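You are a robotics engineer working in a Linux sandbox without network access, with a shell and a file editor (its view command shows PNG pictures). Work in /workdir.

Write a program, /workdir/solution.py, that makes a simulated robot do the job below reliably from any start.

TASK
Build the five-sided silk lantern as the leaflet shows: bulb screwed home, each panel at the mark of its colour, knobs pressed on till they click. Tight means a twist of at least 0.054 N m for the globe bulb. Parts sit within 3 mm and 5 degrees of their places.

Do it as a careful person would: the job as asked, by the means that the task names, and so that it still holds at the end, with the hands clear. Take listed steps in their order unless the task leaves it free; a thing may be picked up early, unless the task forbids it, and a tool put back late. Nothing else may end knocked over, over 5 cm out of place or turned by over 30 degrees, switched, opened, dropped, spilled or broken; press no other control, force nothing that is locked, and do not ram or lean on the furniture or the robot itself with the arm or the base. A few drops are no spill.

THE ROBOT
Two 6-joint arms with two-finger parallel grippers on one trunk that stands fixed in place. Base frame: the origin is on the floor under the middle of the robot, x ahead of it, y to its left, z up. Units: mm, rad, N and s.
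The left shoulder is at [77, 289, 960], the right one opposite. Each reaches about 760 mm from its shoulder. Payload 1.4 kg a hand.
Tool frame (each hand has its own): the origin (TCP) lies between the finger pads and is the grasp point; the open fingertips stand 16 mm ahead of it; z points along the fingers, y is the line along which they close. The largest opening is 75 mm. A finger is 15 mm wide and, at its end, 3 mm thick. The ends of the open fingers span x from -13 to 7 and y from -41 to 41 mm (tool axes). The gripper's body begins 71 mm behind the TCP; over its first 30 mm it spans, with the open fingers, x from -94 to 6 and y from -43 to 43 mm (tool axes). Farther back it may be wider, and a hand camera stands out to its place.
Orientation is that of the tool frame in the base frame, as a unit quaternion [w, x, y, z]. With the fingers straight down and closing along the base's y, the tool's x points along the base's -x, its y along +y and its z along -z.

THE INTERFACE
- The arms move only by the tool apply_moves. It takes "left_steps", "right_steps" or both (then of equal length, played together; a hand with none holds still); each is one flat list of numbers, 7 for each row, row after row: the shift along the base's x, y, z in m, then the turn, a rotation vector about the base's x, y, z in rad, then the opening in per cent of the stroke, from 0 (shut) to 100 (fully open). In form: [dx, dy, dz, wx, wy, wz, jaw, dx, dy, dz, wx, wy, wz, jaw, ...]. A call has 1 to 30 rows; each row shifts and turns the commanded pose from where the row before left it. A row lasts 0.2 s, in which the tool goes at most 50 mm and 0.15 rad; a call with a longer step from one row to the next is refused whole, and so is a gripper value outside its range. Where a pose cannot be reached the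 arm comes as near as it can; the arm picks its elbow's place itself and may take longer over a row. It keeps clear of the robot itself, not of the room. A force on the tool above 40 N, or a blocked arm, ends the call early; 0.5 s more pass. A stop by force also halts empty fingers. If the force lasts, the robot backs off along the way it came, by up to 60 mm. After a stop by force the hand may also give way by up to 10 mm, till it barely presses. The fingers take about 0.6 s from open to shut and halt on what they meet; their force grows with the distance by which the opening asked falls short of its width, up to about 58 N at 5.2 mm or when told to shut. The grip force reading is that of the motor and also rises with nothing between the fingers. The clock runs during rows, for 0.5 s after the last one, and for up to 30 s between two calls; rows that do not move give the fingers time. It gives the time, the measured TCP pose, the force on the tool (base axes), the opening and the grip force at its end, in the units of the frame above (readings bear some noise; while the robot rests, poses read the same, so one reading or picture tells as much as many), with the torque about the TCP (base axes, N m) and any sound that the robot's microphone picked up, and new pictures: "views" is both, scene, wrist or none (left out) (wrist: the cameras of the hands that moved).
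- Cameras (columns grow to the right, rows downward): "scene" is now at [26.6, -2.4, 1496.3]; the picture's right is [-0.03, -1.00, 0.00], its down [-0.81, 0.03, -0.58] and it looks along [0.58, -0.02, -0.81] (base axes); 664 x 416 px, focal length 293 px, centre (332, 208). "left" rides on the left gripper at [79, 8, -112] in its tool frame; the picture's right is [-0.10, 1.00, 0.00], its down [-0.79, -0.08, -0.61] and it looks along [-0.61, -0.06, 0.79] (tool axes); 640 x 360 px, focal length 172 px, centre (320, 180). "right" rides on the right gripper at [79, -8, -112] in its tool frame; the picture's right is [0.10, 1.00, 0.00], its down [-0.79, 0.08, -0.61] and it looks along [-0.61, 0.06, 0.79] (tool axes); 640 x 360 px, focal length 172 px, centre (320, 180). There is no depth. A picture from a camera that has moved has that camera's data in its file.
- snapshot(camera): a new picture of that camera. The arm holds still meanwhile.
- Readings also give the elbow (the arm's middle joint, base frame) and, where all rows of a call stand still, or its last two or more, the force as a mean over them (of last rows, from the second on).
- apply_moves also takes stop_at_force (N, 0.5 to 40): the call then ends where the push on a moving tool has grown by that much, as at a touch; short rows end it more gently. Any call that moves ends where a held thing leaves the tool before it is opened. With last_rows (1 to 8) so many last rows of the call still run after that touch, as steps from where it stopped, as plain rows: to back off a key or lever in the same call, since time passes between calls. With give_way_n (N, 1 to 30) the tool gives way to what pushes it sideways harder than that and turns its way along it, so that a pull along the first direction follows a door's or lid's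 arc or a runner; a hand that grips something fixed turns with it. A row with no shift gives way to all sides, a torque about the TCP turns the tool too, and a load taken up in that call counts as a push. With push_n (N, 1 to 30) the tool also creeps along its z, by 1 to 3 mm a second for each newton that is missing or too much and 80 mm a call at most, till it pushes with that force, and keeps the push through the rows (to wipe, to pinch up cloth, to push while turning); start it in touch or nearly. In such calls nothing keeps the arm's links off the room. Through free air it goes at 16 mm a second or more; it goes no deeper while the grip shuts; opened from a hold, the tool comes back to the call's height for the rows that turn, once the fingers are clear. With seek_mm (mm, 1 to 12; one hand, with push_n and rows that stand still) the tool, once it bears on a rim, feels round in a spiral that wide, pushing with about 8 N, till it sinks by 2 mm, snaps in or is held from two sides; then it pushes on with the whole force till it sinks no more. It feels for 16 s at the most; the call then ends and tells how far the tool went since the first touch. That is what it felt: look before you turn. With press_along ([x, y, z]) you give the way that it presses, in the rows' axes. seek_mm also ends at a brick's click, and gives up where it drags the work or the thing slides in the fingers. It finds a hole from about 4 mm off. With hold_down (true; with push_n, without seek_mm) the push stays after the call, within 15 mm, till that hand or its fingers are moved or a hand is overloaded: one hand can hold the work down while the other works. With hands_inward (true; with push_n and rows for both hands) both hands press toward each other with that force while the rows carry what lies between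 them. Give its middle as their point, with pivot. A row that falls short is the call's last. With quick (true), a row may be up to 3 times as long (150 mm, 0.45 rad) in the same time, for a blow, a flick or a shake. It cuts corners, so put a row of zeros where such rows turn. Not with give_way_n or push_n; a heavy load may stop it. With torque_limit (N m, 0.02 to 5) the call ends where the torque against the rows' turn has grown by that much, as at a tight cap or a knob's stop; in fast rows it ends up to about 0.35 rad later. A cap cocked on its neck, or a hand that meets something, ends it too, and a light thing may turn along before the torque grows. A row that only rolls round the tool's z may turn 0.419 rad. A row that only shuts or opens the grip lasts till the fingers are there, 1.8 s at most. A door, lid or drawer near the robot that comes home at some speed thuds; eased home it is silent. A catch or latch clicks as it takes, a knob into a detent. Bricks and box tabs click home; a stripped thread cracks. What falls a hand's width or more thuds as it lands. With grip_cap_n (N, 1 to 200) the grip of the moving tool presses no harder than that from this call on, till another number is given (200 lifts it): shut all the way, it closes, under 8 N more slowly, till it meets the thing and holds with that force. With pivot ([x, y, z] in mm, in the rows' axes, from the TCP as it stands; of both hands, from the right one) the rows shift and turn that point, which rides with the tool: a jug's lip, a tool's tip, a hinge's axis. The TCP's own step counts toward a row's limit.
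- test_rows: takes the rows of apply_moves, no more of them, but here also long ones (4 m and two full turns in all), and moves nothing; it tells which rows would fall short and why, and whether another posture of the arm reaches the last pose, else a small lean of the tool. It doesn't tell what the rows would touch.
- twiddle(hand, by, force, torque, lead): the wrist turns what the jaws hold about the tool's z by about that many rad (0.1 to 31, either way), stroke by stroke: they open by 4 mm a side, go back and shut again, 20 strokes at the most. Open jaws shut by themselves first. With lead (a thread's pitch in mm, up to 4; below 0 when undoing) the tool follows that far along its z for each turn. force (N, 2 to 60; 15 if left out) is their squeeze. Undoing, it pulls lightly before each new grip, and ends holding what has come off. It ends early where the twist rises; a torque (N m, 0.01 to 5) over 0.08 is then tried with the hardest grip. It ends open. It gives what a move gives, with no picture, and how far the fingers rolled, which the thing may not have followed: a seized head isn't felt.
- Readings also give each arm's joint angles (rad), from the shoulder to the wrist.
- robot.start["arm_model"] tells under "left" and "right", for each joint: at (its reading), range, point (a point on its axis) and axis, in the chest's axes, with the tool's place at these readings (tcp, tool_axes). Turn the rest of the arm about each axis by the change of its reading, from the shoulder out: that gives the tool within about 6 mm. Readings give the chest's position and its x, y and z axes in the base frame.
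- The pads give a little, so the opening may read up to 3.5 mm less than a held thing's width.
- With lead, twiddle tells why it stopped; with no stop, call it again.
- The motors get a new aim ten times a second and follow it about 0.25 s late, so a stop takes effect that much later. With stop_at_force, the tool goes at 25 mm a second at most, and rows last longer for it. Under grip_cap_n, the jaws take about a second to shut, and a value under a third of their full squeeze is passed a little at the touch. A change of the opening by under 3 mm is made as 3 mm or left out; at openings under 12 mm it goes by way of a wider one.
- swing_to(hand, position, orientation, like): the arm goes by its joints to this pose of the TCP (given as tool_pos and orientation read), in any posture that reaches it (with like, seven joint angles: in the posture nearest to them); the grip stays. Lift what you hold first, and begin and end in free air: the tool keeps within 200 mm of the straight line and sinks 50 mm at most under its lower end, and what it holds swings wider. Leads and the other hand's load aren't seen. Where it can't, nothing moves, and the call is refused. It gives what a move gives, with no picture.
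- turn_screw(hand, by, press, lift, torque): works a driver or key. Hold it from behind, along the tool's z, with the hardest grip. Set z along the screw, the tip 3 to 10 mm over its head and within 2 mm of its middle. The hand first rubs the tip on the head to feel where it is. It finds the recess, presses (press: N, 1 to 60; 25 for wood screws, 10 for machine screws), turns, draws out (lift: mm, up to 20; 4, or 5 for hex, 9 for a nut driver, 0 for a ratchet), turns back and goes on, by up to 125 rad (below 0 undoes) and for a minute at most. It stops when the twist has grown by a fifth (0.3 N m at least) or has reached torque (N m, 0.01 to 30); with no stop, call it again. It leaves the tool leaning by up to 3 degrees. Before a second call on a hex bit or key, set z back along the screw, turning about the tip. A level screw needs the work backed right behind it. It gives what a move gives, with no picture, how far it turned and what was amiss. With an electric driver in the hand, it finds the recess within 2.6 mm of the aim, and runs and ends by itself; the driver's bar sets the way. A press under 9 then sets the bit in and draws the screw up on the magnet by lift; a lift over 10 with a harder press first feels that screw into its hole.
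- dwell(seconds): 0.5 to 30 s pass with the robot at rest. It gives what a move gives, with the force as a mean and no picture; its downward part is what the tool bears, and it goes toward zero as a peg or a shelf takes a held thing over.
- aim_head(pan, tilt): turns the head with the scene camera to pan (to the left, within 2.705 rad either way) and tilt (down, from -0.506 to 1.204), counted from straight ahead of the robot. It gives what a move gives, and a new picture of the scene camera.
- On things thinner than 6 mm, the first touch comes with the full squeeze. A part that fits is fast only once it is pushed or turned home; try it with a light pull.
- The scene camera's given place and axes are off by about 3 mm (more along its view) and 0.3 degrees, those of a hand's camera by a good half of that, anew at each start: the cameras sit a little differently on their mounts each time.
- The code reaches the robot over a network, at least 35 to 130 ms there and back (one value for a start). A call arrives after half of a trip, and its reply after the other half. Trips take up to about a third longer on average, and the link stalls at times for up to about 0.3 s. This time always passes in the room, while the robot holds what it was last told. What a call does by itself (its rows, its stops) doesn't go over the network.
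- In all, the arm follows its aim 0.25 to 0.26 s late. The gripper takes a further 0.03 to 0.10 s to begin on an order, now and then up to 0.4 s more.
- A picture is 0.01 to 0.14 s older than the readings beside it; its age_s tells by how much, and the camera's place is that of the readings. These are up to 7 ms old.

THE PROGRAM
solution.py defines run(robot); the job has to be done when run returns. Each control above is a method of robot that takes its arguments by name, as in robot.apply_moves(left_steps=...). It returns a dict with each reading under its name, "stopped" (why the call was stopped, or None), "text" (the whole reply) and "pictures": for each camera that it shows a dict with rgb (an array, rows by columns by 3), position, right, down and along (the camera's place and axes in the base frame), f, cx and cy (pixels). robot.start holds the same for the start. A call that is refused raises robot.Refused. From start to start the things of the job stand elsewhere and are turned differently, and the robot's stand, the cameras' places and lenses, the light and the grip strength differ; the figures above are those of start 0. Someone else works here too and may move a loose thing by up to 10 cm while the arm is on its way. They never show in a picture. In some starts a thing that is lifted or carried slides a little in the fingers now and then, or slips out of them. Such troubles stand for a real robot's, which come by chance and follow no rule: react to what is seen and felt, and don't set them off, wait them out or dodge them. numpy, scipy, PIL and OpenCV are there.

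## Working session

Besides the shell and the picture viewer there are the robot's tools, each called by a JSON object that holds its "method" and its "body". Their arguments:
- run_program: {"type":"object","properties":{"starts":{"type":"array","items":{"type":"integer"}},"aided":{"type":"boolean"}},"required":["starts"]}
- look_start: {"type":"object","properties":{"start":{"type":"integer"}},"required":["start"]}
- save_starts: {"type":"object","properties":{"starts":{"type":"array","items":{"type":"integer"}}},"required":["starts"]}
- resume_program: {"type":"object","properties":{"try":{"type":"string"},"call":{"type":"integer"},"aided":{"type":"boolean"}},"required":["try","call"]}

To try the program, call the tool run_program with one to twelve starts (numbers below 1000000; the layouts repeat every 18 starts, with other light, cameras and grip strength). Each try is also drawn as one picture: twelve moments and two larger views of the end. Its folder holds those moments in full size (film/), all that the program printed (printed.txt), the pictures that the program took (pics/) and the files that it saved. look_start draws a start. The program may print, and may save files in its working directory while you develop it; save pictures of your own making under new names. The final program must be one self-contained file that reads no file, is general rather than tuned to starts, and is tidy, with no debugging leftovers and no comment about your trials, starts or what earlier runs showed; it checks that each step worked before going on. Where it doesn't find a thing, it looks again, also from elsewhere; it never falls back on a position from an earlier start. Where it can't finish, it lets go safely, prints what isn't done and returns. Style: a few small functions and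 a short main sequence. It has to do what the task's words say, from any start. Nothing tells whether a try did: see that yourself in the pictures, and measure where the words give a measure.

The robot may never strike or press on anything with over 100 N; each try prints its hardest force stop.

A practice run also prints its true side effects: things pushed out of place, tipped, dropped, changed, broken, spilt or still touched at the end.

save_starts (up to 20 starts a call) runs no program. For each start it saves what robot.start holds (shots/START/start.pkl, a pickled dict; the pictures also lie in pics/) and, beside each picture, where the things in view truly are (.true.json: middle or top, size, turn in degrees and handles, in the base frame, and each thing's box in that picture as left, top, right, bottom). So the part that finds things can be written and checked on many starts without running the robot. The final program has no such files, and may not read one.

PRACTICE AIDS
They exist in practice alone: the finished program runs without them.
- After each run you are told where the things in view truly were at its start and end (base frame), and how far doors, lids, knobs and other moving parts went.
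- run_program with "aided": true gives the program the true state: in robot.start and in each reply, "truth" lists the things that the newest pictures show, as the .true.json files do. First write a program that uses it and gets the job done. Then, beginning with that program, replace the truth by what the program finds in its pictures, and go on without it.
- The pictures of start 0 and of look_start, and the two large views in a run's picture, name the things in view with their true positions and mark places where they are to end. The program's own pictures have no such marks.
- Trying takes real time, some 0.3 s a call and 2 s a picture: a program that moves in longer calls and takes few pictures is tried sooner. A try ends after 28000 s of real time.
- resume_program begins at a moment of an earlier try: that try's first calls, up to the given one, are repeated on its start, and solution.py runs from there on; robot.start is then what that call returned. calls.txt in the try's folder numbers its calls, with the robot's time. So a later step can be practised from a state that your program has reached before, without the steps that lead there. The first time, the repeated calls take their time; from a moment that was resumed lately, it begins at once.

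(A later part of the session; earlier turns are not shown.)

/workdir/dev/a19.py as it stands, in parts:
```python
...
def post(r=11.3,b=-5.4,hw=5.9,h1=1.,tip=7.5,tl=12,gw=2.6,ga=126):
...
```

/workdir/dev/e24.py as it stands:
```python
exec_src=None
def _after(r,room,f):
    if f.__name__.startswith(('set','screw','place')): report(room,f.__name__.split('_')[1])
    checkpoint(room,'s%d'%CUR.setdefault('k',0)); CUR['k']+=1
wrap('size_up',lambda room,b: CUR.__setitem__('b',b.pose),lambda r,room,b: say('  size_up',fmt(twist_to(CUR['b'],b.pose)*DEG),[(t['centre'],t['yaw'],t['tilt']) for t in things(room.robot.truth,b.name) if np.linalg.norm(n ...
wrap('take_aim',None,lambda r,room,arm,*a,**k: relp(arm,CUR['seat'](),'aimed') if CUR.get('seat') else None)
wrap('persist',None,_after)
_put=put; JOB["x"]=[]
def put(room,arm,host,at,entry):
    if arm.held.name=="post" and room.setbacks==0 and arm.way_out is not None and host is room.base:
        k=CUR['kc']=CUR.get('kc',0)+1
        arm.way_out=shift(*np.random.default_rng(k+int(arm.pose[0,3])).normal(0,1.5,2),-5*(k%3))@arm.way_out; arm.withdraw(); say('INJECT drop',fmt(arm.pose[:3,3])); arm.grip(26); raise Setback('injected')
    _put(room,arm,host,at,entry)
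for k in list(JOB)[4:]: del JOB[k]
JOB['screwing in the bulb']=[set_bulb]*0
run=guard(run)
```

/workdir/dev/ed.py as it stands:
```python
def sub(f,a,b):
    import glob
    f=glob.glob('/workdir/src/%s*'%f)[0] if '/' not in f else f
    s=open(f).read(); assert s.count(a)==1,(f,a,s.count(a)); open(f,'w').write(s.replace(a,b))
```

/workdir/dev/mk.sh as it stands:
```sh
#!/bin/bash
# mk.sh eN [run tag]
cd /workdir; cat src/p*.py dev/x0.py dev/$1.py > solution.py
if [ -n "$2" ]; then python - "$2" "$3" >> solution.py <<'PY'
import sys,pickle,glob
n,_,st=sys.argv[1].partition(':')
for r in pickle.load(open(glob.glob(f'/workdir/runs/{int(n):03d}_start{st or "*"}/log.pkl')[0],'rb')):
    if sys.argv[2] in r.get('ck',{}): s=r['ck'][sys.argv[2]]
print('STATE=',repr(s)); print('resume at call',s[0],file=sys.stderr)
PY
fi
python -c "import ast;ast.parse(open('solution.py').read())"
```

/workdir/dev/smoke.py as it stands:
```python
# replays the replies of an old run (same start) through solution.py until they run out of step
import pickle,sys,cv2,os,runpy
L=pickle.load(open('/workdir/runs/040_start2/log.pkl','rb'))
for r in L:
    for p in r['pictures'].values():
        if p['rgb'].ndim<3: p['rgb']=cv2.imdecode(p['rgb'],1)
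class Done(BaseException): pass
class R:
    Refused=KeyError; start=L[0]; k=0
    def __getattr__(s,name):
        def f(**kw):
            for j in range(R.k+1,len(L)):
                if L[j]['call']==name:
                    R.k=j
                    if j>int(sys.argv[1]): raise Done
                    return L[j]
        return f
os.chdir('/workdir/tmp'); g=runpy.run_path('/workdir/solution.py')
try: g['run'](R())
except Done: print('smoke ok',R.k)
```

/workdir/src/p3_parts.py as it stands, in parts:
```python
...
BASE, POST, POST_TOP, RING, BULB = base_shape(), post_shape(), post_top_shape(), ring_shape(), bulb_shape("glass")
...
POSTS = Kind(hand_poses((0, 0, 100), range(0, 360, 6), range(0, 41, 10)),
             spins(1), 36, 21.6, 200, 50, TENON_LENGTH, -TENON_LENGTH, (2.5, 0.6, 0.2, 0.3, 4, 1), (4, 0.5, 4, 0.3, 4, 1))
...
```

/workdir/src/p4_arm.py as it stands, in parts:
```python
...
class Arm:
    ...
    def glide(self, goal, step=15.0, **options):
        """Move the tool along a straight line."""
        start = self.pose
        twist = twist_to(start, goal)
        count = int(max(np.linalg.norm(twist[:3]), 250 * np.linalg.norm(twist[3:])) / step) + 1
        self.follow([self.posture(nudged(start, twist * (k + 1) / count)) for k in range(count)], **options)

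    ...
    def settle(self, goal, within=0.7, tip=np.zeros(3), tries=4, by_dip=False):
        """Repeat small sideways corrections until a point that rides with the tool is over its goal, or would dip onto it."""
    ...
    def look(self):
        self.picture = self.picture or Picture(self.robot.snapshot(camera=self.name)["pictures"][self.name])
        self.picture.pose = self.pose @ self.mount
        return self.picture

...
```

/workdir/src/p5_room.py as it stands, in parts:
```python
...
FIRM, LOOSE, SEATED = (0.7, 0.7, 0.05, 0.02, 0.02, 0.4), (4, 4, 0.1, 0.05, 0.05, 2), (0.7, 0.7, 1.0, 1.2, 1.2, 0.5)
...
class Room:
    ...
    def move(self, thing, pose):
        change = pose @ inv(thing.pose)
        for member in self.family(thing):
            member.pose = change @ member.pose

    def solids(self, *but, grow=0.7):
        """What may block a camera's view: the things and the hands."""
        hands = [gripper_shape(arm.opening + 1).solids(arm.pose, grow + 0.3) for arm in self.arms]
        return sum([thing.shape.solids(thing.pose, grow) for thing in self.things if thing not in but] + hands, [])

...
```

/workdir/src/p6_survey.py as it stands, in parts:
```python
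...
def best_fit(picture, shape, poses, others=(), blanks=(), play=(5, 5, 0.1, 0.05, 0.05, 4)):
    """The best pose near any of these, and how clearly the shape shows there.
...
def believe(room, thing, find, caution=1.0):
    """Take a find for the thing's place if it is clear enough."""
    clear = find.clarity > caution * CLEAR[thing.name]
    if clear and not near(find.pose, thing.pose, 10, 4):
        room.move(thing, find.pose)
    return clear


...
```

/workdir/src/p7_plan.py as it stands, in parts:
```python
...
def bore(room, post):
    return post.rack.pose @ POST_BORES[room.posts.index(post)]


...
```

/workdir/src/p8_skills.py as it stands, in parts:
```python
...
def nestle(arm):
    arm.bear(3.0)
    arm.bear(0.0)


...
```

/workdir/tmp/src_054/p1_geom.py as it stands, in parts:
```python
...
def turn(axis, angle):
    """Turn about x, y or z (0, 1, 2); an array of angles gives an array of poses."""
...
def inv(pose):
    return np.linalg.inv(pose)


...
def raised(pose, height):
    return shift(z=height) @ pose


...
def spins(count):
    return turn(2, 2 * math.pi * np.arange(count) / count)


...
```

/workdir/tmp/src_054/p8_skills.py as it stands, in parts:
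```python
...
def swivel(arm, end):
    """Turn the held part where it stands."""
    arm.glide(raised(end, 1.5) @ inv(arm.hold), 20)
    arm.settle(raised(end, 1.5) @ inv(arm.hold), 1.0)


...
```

```bash
cd /workdir/dev; cat > t.py <<'EOF'
from ed import sub
sub('p8','''def leave(room, part, move):''','''def swivel(arm, end):
    """Turn the held part where it stands."""
    arm.glide(raised(end, 1.5) @ inv(arm.hold), 20)
    arm.settle(raised(end, 1.5) @ inv(arm.hold), 1.0)


def leave(room, part, move):''')
sub('p8','''    put(room, move.arm, host, at, part.kind.entry if host else 0.0)
    part.play, part.tumbled = part.unfound[1], part.tumbled or room.setbacks > 0
    if host:
        nestle(move.arm)
        part.whereabouts = host.pose @ at, SEATED if host is room.base else part.play, host
''','''    if can_swivel(part):
        swivel(move.arm, move.end)
    elif host:
        put(room, move.arm, host, at, part.kind.entry)
        nestle(move.arm)
        part.whereabouts, part.tumbled = (host.pose @ at, SEATED, host), True
    else:
        put(room, move.arm, None, at, 0.0)
        part.play, part.tumbled = part.unfound[1], part.tumbled or room.setbacks > 0
''')
sub('p7','''def stops(room, part, toppled=False):''','''def can_swivel(part):
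    return part.kind is POSTS and part.on is part.rack and not part.tumbled


def stops(room, part, toppled=False):''')
sub('p7','''        return bore(room, part) @ spins(12)''','''        return part.pose @ turn(2, np.radians([-90, -60, 60, 90])) if can_swivel(part) else bore(room, part) @ spins(12)''')
sub('p8','''    believe(room, post, best_fit(arm.look(), POST, poses, room.solids(post, grow=3), play=(2, 2, 2, 6, 6, 1)))
''','''    believe(room, post, best_fit(arm.look(), POST, poses, room.solids(post, grow=3), play=(2, 2, 2, 6, 6, 1)))
    post.play = post.unfound[1]
''')
EOF
python t.py; ./mk.sh e20; OMP_NUM_THREADS=1 python smoke.py 30 | tail -3; sed -i 's/; JOB\["x"\]=\[\]//' e24.py; sed -i "s/'mine',fmt(place(b.pose,58\*UP))/'mine',fmt(place(b.pose,58*UP)),round(math.degrees(heading(b.pose[:3,0])))/" e24.py; ./mk.sh e24; cat ../tmp/n1.txt | cut -c1-150
```

```text
smoke ok 34
050:13 bas 0.60/2 rin 0.73/8 pan 0.20/4 pos 0.22/2 bul 0.76/1 knobs 0.65 0.55 0.53 0.43 0.46 [2, 2, 2] 45s
050:4 bas 0.57/1 rin 0.78/9 pan 0.16/3 pos 0.24/1 bul 0.68/3 knobs 0.65 0.61 0.63 0.47 0.58 [1, 2, 1] 44s
052:38 bas 0.54/2 rin 0.79/10 pan 0.19/0 pos 0.29/0 bul 0.45/3 knobs 0.75 0.74 0.75 0.71 0.68 [3, 3, 2] 40s
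052:44 bas 0.62/5 rin 0.80/4 pan 0.23/9 pos 0.35/7 bul 0.79/1 knobs 0.73 0.73 0.73 0.62 0.52 [4, 5, 3] 42s
052:48 bas 0.69/4 rin 0.75/5 pan 0.13/4 pos 0.34/5 bul 0.76/3 knobs 0.79 0.79 0.76 0.64 0.58 [3, 3, 2] 43s
052:52 bas 0.59/4 rin 0.73/7 pan 0.17/6 pos 0.37/5 bul 0.60/1 knobs 0.83 0.80 0.78 0.78 0.73 [1, 2, 1] 40s
053:55 bas 0.56/2 rin 0.70/7 pan 0.19/6 pos 0.33/4 bul 0.45/2 knobs 0.67 0.66 0.57 0.53 0.51 [2, 1, 1] 44s
053:58 bas 0.59/7 rin 0.71/17 pan 0.16/8 pos 0.29/5 bul 0.51/27!! knobs 0.76 0.68 0.80 0.64 0.56 [6, 8, 7] 43s
053:61 bas 0.61/4 rin 0.81/9 pan 0.18/2 pos 0.46/3 bul 0.74/8 knobs 0.80 0.77 0.76 0.73 0.73 [6, 7, 6] 39s
053:64 bas 0.61/2 rin 0.74/6 pan 0.16/4 pos 0.36/3 bul 0.43/3 knobs 0.61 0.61 0.60 0.48 0.40 [3, 3, 3] 35s
053:67 bas 0.63/3 rin 0.68/11 pan 0.18/4 pos 0.26/3 bul 0.69/4 knobs 0.75 0.69 0.61 0.59 0.59 [3, 3, 4] 36s
053:71 bas 0.62/10 rin 0.79/19 pan 0.14/7 pos 0.36/12 bul 0.71/9 knobs 0.79 0.74 0.70 0.69 0.68 [9, 9, 9] 36s
054:73 bas 0.64/2 rin 0.73/10 pan 0.17/0 pos 0.36/2 bul 0.43/17 knobs 0.67 0.61 0.61 0.58 0.52 [2, 1, 2] 35s
054:76 bas 0.63/1 rin 0.77/6 pan 0.20/1 pos 0.35/1 bul 0.65/3 knobs 0.75 0.79 0.73 0.70 0.65 [0, 0, 1] 36s
054:80 bas 0.59/3 rin 0.87/12 pan 0.21/4 pos 0.36/3 bul 0.71/4 knobs 0.81 0.74 0.74 0.72 0.73 [4, 4, 3] 35s
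054:84 bas 0.67/3 rin 0.72/10 pan 0.12/4 pos 0.25/3 bul 0.76/2 knobs 0.79 0.73 0.70 0.69 0.56 [3, 2, 5] 36s
054:88 bas 0.64/2 rin 0.78/6 pan 0.17/3 pos 0.39/1 bul 0.58/3 knobs 0.79 0.76 0.72 0.69 0.65 [3, 3, 3] 36s
054:90 bas 0.55/5 rin 0.69/3 pan 0.18/11 pos 0.38/10 bul 0.87/11 knobs 0.63 0.62 0.55 0.52 0.44 [9, 8, 8] 35s
```

{"method": "run_program", "body": {"starts": [2,5,7,16], "aided": true}}

```text
start 2: the program ran to its end; ended at 783 s after 354 calls; force stops 0; side effects: none; picture: runs/057_start2/film.png
truly, at the start (base frame, mm): lantern base middle [385.0, -187.0, 770.0], turned -173.0 degrees; grooved post middle [513.0, -349.0, 816.0], turned 180.0 degrees; blue silk panel middle [376.0, -417.0, 801.0], turned 1.0 degrees; grooved post middle [513.0, -394.0, 816.0], turned 180.0 degrees; red silk panel middle [377.0, -494.0, 801.0], turned 1.0 degrees; grooved post middle [512.0, -439.0, 816.0], turned 180.0 degrees; yellow silk panel middle [375.0, -386.0, 801.0], turned 1.0 degrees; grooved post middle [512.0, -484.0, 816.0], turned 180.0 degrees; green silk panel middle [376.0, -458.0, 801.0], turned 1.0 degrees; grooved post middle [512.0, -529.0, 816.0], turned 180.0 degrees; purple silk panel middle [378.0, -525.0, 801.0], turned 1.0 degrees; five-sided crown ring middle [462.0, 75.0, 745.0], turned -90.0 degrees; globe bulb middle [445.0, 250.0, 756.0], turned 75.0 degrees; brass ball knob middle [333.0, 23.0, 750.0], turned 107.0 degrees; brass ball knob middle [319.0, -32.0, 750.0], turned -75.0 degrees; brass ball knob middle [276.0, 38.0, 750.0], turned -139.0 degrees
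truly, at the end (base frame, mm): lantern base middle [316.0, -164.0, 770.0], turned -148.0 degrees; grooved post middle [381.0, -138.0, 832.0], turned 15.0 degrees; blue silk panel middle [376.0, -417.0, 801.0], turned 1.0 degrees; grooved post middle [315.0, -84.0, 832.0], turned 86.0 degrees; red silk panel middle [377.0, -494.0, 801.0], turned 1.0 degrees; grooved post middle [349.0, -216.0, 832.0], turned -58.0 degrees; yellow silk panel middle [375.0, -386.0, 801.0], turned 1.0 degrees; grooved post middle [532.0, -482.0, 822.0], turned 170.0 degrees; green silk panel middle [376.0, -458.0, 801.0], turned 1.0 degrees; grooved post middle [513.0, -529.0, 816.0], turned -180.0 degrees; purple silk panel middle [378.0, -525.0, 801.0], turned 1.0 degrees; five-sided crown ring middle [462.0, 75.0, 745.0], turned -90.0 degrees; globe bulb middle [445.0, 250.0, 756.0], turned 75.0 degrees; brass ball knob middle [333.0, 23.0, 750.0], turned 107.0 degrees; brass ball knob middle [269.0, 94.0, 750.0], turned -75.0 degrees; brass ball knob middle [276.0, 38.0, 750.0], turned -139.0 degrees
d one stopped in row 2 (right hand): the held thing left the tool; the commanded p
Trying again, as the right arm was stopped: stopped in row 2 (right hand): the held thing left the tool; the commanded pose is now the measured one
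166   size_up [2.2 0.4 6.9 -13.0 -19.8 -3.3] [([494.0, -336.0, 820.0], 117.0, 24)] mine [496.1 -331.6 818.1] 115
Trying again, as injected
206   size_up [-0.5 1.9 0.4 6.8 4.4 10.9] [([517.0, -400.0, 816.0], -168.0, 9)] mine [519.8 -395.2 815.9] -169
Trying again, as injected
251   size_up [0.3 1.5 0.0 -0.0 0.0 -0.5] [([511.0, -439.0, 816.0], -180.0, 0)] mine [514.8 -435.9 816.1] 179
Trying again, as injected
293   size_up [2.6 -1.8 6.1 -2.3 22.5 -7.6] [([532.0, -482.0, 822.0], 170.0, 21)] mine [535.6 -480.3 818.1] 171
Trying again, as no grasp takes the post to its place
299   size_up [0.1 0.0 0.0 -0.1 -0.0 -0.2] [([532.0, -482.0, 822.0], 170.0, 21)] mine [535.7 -480.3 818.1] 170
Trying again, as no grasp takes the post to its place
305   size_up [-0.1 0.3 0.0 -9.7 -0.5 -24.3] [([532.0, -482.0, 822.0], 170.0, 21)] mine [535.5 -480.1 818.1] 143
Trying again, as no grasp takes the post to its place
311   size_up [-0.3 0.7 2.7 8.7 -0.5 23.8] [([532.0, -482.0, 822.0], 170.0, 21)] mine [534.2 -478.7 821.3] 170
Trying again, as no grasp takes the post to its place
317   size_up [0.3 -0.1 -0.0 0.4 0.0 1.1] [([532.0, -482.0, 822.0], 170.0, 21)] mine [534.4 -478.8 821.3] 171
Trying again, as no grasp takes the post to its place
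323   size_up [0.3 -0.4 -0.0 -0.3 -0.0 -0.4] [([532.0, -482.0, 822.0], 170.0, 21)] mine [534.7 -479.0 821.2] 170
Trying again, as no grasp takes the post to its place
329   size_up [-0.1 -0.5 0.6 31.8 4.0 76.5] [([532.0, -482.0, 822.0], 170.0, 21)] mine [536.7 -480.5 821.0] -104
Trying again, as no grasp takes the post to its place
335   size_up [-0.0 -0.1 0.0 -30.6 -1.2 -71.9] [([532.0, -482.0, 822.0], 170.0, 21)] mine [536.7 -480.7 821.0] 175
Trying again, as no grasp takes the post to its place
341   size_up [-0.0 -0.1 -0.1 -1.3 -1.1 -2.1] [([532.0, -482.0, 822.0], 170.0, 21)] mine [535.7 -480.4 821.3] 173
Trying again, as no grasp takes the post to its place
347   size_up [0.7 -0.1 0.6 -3.0 -4.0 -2.2] [([532.0, -482.0, 822.0], 170.0, 21)] mine [532.7 -478.4 823.2] 170
Trying again, as no grasp takes the post to its place
353   size_up [-0.4 0.2 0.0 -0.1 -0.0 -0.5] [([532.0, -482.0, 822.0], 170.0, 21)] mine [532.3 -478.3 823.2] 169
Giving up, as no grasp takes the post to its place. Not done: setting the posts.

start 5: the program ran to its end; ended at 1231 s after 807 calls; force stops 0; side effects: none; picture: runs/057_start5/film.png
truly, at the start (base frame, mm): lantern base middle [383.0, -102.0, 770.0], turned 89.0 degrees; grooved post middle [487.0, -286.0, 816.0], turned -172.0 degrees; blue silk panel middle [325.0, -359.0, 801.0], turned 5.0 degrees; grooved post middle [493.0, -331.0, 816.0], turned -172.0 degrees; red silk panel middle [331.0, -435.0, 801.0], turned 5.0 degrees; grooved post middle [500.0, -375.0, 816.0], turned -172.0 degrees; yellow silk panel middle [322.0, -328.0, 801.0], turned 5.0 degrees; grooved post middle [506.0, -420.0, 816.0], turned -172.0 degrees; green silk panel middle [328.0, -400.0, 801.0], turned 5.0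 degrees; grooved post middle [512.0, -465.0, 816.0], turned -172.0 degrees; purple silk panel middle [334.0, -467.0, 801.0], turned 5.0 degrees; five-sided crown ring middle [459.0, 109.0, 745.0], turned -90.0 degrees; globe bulb middle [456.0, 291.0, 756.0], turned -93.0 degrees; brass ball knob middle [271.0, 33.0, 750.0], turned -7.0 degrees; brass ball knob middle [341.0, 55.0, 750.0], turned 126.0 degrees; brass ball knob middle [344.0, 112.0, 750.0], turned -35.0 degrees
truly, at the end (base frame, mm): lantern base middle [349.0, -117.0, 770.0], turned 96.0 degrees; grooved post middle [412.0, -68.0, 832.0], turned 40.0 degrees; blue silk panel middle [325.0, -359.0, 801.0], turned 5.0 degrees; grooved post middle [421.0, -152.0, 832.0], turned -30.0 degrees; red silk panel middle [331.0, -435.0, 801.0], turned 5.0 degrees; grooved post middle [483.0, -345.0, 781.0], turned -156.0 degrees; yellow silk panel middle [322.0, -328.0, 801.0], turned 5.0 degrees; grooved post middle [506.0, -421.0, 816.0], turned -172.0 degrees; green silk panel middle [328.0, -400.0, 801.0], turned 5.0 degrees; grooved post middle [512.0, -465.0, 816.0], turned -172.0 degrees; purple silk panel middle [334.0, -467.0, 801.0], turned 5.0 degrees; five-sided crown ring middle [459.0, 109.0, 745.0], turned -90.0 degrees; globe bulb middle [456.0, 291.0, 756.0], turned -93.0 degrees; brass ball knob middle [271.0, 33.0, 750.0], turned -7.0 degrees; brass ball knob middle [341.0, 55.0, 750.0], turned 126.0 degrees; brass ball knob middle [344.0, 112.0, 750.0], turned -35.0 degrees
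Trying again, as injected
80   size_up [1.6 -3.7 4.5 -16.1 14.1 -4.4] [([501.0, -274.0, 820.0], -178.0, 20)] mine [504.9 -280.3 816.8] -179
121   size_up [3.6 -0.6 7.8 -4.8 20.5 -0.8] [([510.0, -282.0, 819.0], 124.0, 26)] mine [512.7 -289.0 819.8] 125
213   size_up [0.7 -0.1 0.0 0.0 0.0 0.9] [([487.0, -286.0, 816.0], 67.0, 0)] mine [487.3 -293.0 815.8] 68
Trying again, as injected
276   size_up [0.1 2.4 5.6 -11.6 14.6 10.4] [([507.0, -316.0, 820.0], -166.0, 23)] mine [508.7 -318.5 818.1] -165
Trying again, as injected
335   size_up [-3.2 0.4 0.0 -0.3 1.5 -108.9] [([498.0, -373.0, 816.0], -174.0, 3)] mine [498.7 -377.6 816.0] 80
Trying again, as the post does not go in
604   size_up [0.5 0.5 -0.0 -0.1 0.4 107.1] [([499.0, -374.0, 816.0], 176.0, 3)] mine [501.4 -380.8 816.0] 175
Trying again, as the post has turned in the fingers
Trying again, as the post has turned in the fingers
Trying again, as the post has turned in the fingers
Trying again, as the post's top is not where it should be
780   size_up [-0.5 0.1 -0.0 -0.1 0.6 173.2] [] mine [502.6 -380.1 816.0] 1
Trying again, as the post is not where it was
Trying again, as the post's top is not where it should be
Trying again, as the post's top is not where it should be
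Trying again, as the post's top is not where it should be
Trying again, as the post's top is not where it should be
Giving up, as the post's top is not where it should be. Not done: setting the posts.

start 7: the program ran to its end; ended at 2035 s after 1502 calls; force stops 0; side effects: none; picture: runs/057_start7/film.png
truly, at the start (base frame, mm): lantern base middle [473.0, -95.0, 770.0], turned 168.0 degrees; grooved post middle [547.0, -285.0, 816.0], turned 176.0 degrees; blue silk panel middle [384.0, -298.0, 801.0], turned 25.0 degrees; grooved post middle [544.0, -330.0, 816.0], turned 176.0 degrees; red silk panel middle [416.0, -368.0, 801.0], turned 25.0 degrees; grooved post middle [541.0, -375.0, 816.0], turned 176.0 degrees; yellow silk panel middle [370.0, -270.0, 801.0], turned 25.0 degrees; grooved post middle [538.0, -420.0, 816.0], turned 176.0 degrees; green silk panel middle [401.0, -335.0, 801.0], turned 25.0 degrees; grooved post middle [535.0, -464.0, 816.0], turned 176.0 degrees; purple silk panel middle [430.0, -396.0, 801.0], turned 25.0 degrees; five-sided crown ring middle [515.0, 188.0, 745.0], turned -89.0 degrees; globe bulb middle [544.0, 345.0, 756.0], turned 124.0 degrees; brass ball knob middle [334.0, 108.0, 750.0], turned 158.0 degrees; brass ball knob middle [355.0, 162.0, 750.0], turned -82.0 degrees; brass ball knob middle [395.0, 170.0, 750.0], turned 23.0 degrees
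truly, at the end (base frame, mm): lantern base middle [369.0, -128.0, 770.0], turned 169.0 degrees; grooved post middle [424.0, -70.0, 832.0], turned 42.0 degrees; blue silk panel middle [384.0, -298.0, 801.0], turned 25.0 degrees; grooved post middle [434.0, -154.0, 832.0], turned -30.0 degrees; red silk panel middle [416.0, -368.0, 801.0], turned 25.0 degrees; grooved post middle [341.0, -53.0, 832.0], turned 116.0 degrees; yellow silk panel middle [370.0, -270.0, 801.0], turned 25.0 degrees; grooved post middle [357.0, -189.0, 832.0], turned -102.0 degrees; green silk panel middle [401.0, -335.0, 801.0], turned 25.0 degrees; grooved post middle [300.0, -127.0, 832.0], turned -173.0 degrees; purple silk panel middle [430.0, -396.0, 801.0], turned 25.0 degrees; five-sided crown ring middle [515.0, 188.0, 745.0], turned -89.0 degrees; globe bulb middle [544.0, 345.0, 756.0], turned 124.0 degrees; brass ball knob middle [334.0, 108.0, 750.0], turned 158.0 degrees; brass ball knob middle [355.0, 162.0, 750.0], turned -82.0 degrees; brass ball knob middle [395.0, 170.0, 750.0], turned 23.0 degrees
Trying again, as injected
48   size_up [1.3 -1.3 4.6 -19.2 14.5 -2.4] [([566.0, -266.0, 818.0], 168.0, 29)] mine [554.1 -263.8 816.4] 171
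57   [apply_moves]  the right forearm leant on something, up to 6 N
Trying again, as the right arm was stopped: leant on something
96   size_up [-0.9 -0.3 0.0 0.0 -0.0 -2.8] [([548.0, -285.0, 816.0], 143.0, 0)] mine [536.9 -283.0 816.7] 143
Trying again, as injected
140   size_up [0.0 -0.5 -0.0 -0.0 0.0 0.5] [([545.0, -330.0, 816.0], 176.0, 0)] mine [536.6 -327.7 816.7] 176
Trying again, as injected
179   size_up [-1.1 -0.2 8.3 -1.3 -24.0 -0.9] [([520.0, -373.0, 819.0], 176.0, 24)] mine [508.2 -371.3 819.9] 174
Trying again, as injected
222   size_up [0.4 0.2 3.8 7.6 -0.0 9.6] [([540.0, -427.0, 816.0], -175.0, 9)] mine [530.3 -424.7 820.2] -176
Trying again, as the post has turned in the fingers
317   size_up [-0.8 0.8 -0.0 0.0 -0.3 -99.0] [([535.0, -420.0, 816.0], -153.0, 5)] mine [528.0 -416.4 816.9] 106
Trying again, as the post does not go in
Trying again, as the post does not go in
Trying again, as the post does not go in
Trying again, as the post does not go in
Trying again, as the post does not go in
Trying again, as the post does not go in
Trying again, as the post does not go in
Trying again, as the post does not go in
1427   size_up [0.3 -0.2 -0.0 -0.1 0.5 105.7] [([538.0, -409.0, 816.0], -139.0, 0)] mine [527.9 -405.4 817.0] -139
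Trying again, as injected
1474   size_up [-0.4 1.8 -0.3 4.5 -5.3 12.8] [([532.0, -458.0, 816.0], -172.0, 7)] mine [518.9 -455.2 816.5] -172
The lantern is built.

start 16: the program ran to its end; ended at 3999 s after 2065 calls; force stops 0; side effects: none; picture: runs/057_start16/film.png
truly, at the start (base frame, mm): lantern base middle [426.0, -31.0, 770.0], turned -88.0 degrees; grooved post middle [545.0, -253.0, 816.0], turned -177.0 degrees; blue silk panel middle [369.0, -272.0, 801.0], turned 6.0 degrees; grooved post middle [547.0, -298.0, 816.0], turned -177.0 degrees; red silk panel middle [377.0, -348.0, 801.0], turned 6.0 degrees; grooved post middle [550.0, -343.0, 816.0], turned -177.0 degrees; yellow silk panel middle [366.0, -240.0, 801.0], turned 6.0 degrees; grooved post middle [552.0, -388.0, 816.0], turned -177.0 degrees; green silk panel middle [373.0, -312.0, 801.0], turned 6.0 degrees; grooved post middle [554.0, -433.0, 816.0], turned -177.0 degrees; purple silk panel middle [381.0, -379.0, 801.0], turned 6.0 degrees; five-sided crown ring middle [512.0, 179.0, 745.0], turned -89.0 degrees; globe bulb middle [548.0, 346.0, 756.0], turned 94.0 degrees; brass ball knob middle [370.0, 132.0, 750.0], turned -56.0 degrees; brass ball knob middle [390.0, 190.0, 750.0], turned 63.0 degrees; brass ball knob middle [328.0, 142.0, 750.0], turned 79.0 degrees
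truly, at the end (base frame, mm): lantern base middle [439.0, -89.0, 770.0], turned -73.0 degrees; grooved post middle [498.0, -71.0, 832.0], turned 17.0 degrees; blue silk panel middle [369.0, -272.0, 801.0], turned 6.0 degrees; grooved post middle [430.0, -20.0, 832.0], turned 88.0 degrees; red silk panel middle [377.0, -348.0, 801.0], turned 6.0 degrees; grooved post middle [471.0, -151.0, 832.0], turned -55.0 degrees; yellow silk panel middle [366.0, -240.0, 801.0], turned 6.0 degrees; grooved post middle [361.0, -69.0, 832.0], turned 160.0 degrees; green silk panel middle [373.0, -312.0, 801.0], turned 6.0 degrees; grooved post middle [386.0, -150.0, 832.0], turned -127.0 degrees; purple silk panel middle [381.0, -379.0, 801.0], turned 6.0 degrees; five-sided crown ring middle [512.0, 179.0, 745.0], turned -89.0 degrees; globe bulb middle [548.0, 346.0, 756.0], turned 94.0 degrees; brass ball knob middle [370.0, 132.0, 750.0], turned -56.0 degrees; brass ball knob middle [390.0, 190.0, 750.0], turned 63.0 degrees; brass ball knob middle [328.0, 142.0, 750.0], turned 79.0 degrees
Trying again, as injected
51   size_up [1.3 -1.5 2.7 -3.9 3.7 -1.0] [([551.0, -250.0, 816.0], -179.0, 7)] mine [554.9 -255.6 818.6] -179
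Trying again, as the post does not go in
Trying again, as the post does not go in
Trying again, as the post does not go in
661   size_up [-0.4 0.4 0.0 0.0 0.0 0.2] [([543.0, -254.0, 816.0], -115.0, 0)] mine [548.2 -256.9 816.1] -116
Trying again, as the base is not where it was
Trying again, as injected
721   size_up [1.1 -0.3 4.8 0.1 -24.3 9.8] [([524.0, -300.0, 819.0], -168.0, 25)] mine [528.7 -304.6 815.7] -166
Trying again, as injected
807   size_up [-1.2 0.4 4.7 -0.2 -21.0 -2.9] [([528.0, -342.0, 819.0], -178.0, 23)] mine [531.0 -346.1 816.9] -180
Trying again, as injected
860   size_up [-1.6 -1.4 8.4 4.7 22.6 4.2] [([572.0, -391.0, 822.0], -167.0, 22)] mine [573.9 -395.3 819.8] -172
Trying again, as no grasp takes the post to its place
866   size_up [0.4 1.0 1.4 0.0 -1.7 1.3] [([572.0, -391.0, 822.0], -167.0, 22)] mine [572.8 -393.8 821.9] -171
Trying again, as no grasp takes the post to its place
872   size_up [2.5 1.1 -2.2 -21.6 4.5 -52.9] [([572.0, -391.0, 822.0], -167.0, 22)] mine [576.6 -392.9 819.1] 128
Trying again, as no grasp takes the post to its place
878   size_up [0.1 1.2 0.4 18.2 -5.2 58.4] [([572.0, -391.0, 822.0], -167.0, 22)] mine [572.5 -387.4 821.2] -167
Trying again, as injected
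924   size_up [1.9 -1.6 9.8 -13.1 -23.3 8.8] [([527.0, -434.0, 819.0], -166.0, 30)] mine [531.9 -425.4 819.7] -165
Trying again, as the post is not where it was
934   size_up [0.0 -4.7 -0.6 8.9 -4.0 2.8] [([527.0, -434.0, 819.0], -166.0, 30)] mine [527.9 -439.6 818.3] -166
Trying again, as the post does not go in
Trying again, as the post does not go in
Trying again, as the post does not go in
Trying again, as the post does not go in
Trying again, as the post does not go in
Trying again, as the post does not go in
Trying again, as the post does not go in
Trying again, as the post's top is not where it should be
2020   size_up [0.5 0.0 -6.1 1.3 3.9 4.5] [([555.0, -434.0, 816.0], -78.0, 0)] mine [556.3 -437.4 819.0] -81
The lantern is built.
```

```bash
cd /workdir; ls; wc -l src/*; cat dev/mk.sh
```

```text
dev
pics
runs
shots
solution.py
src
start0
tmp
  175 src/p1_geom.py
  310 src/p2_vision.py
  129 src/p3_parts.py
  195 src/p4_arm.py
  213 src/p5_room.py
  116 src/p6_survey.py
  151 src/p7_plan.py
  355 src/p8_skills.py
  257 src/p9_job.py
 1901 total
#!/bin/bash
# mk.sh eN [run tag]
cd /workdir; cat src/p*.py dev/x0.py dev/$1.py > solution.py
if [ -n "$2" ]; then python - "$2" "$3" >> solution.py <<'PY'
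import sys,pickle,glob
n,_,st=sys.argv[1].partition(':')
for r in pickle.load(open(glob.glob(f'/workdir/runs/{int(n):03d}_start{st or "*"}/log.pkl')[0],'rb')):
    if sys.argv[2] in r.get('ck',{}): s=r['ck'][sys.argv[2]]
print('STATE=',repr(s)); print('resume at call',s[0],file=sys.stderr)
PY
fi
python -c "import ast;ast.parse(open('solution.py').read())"
```

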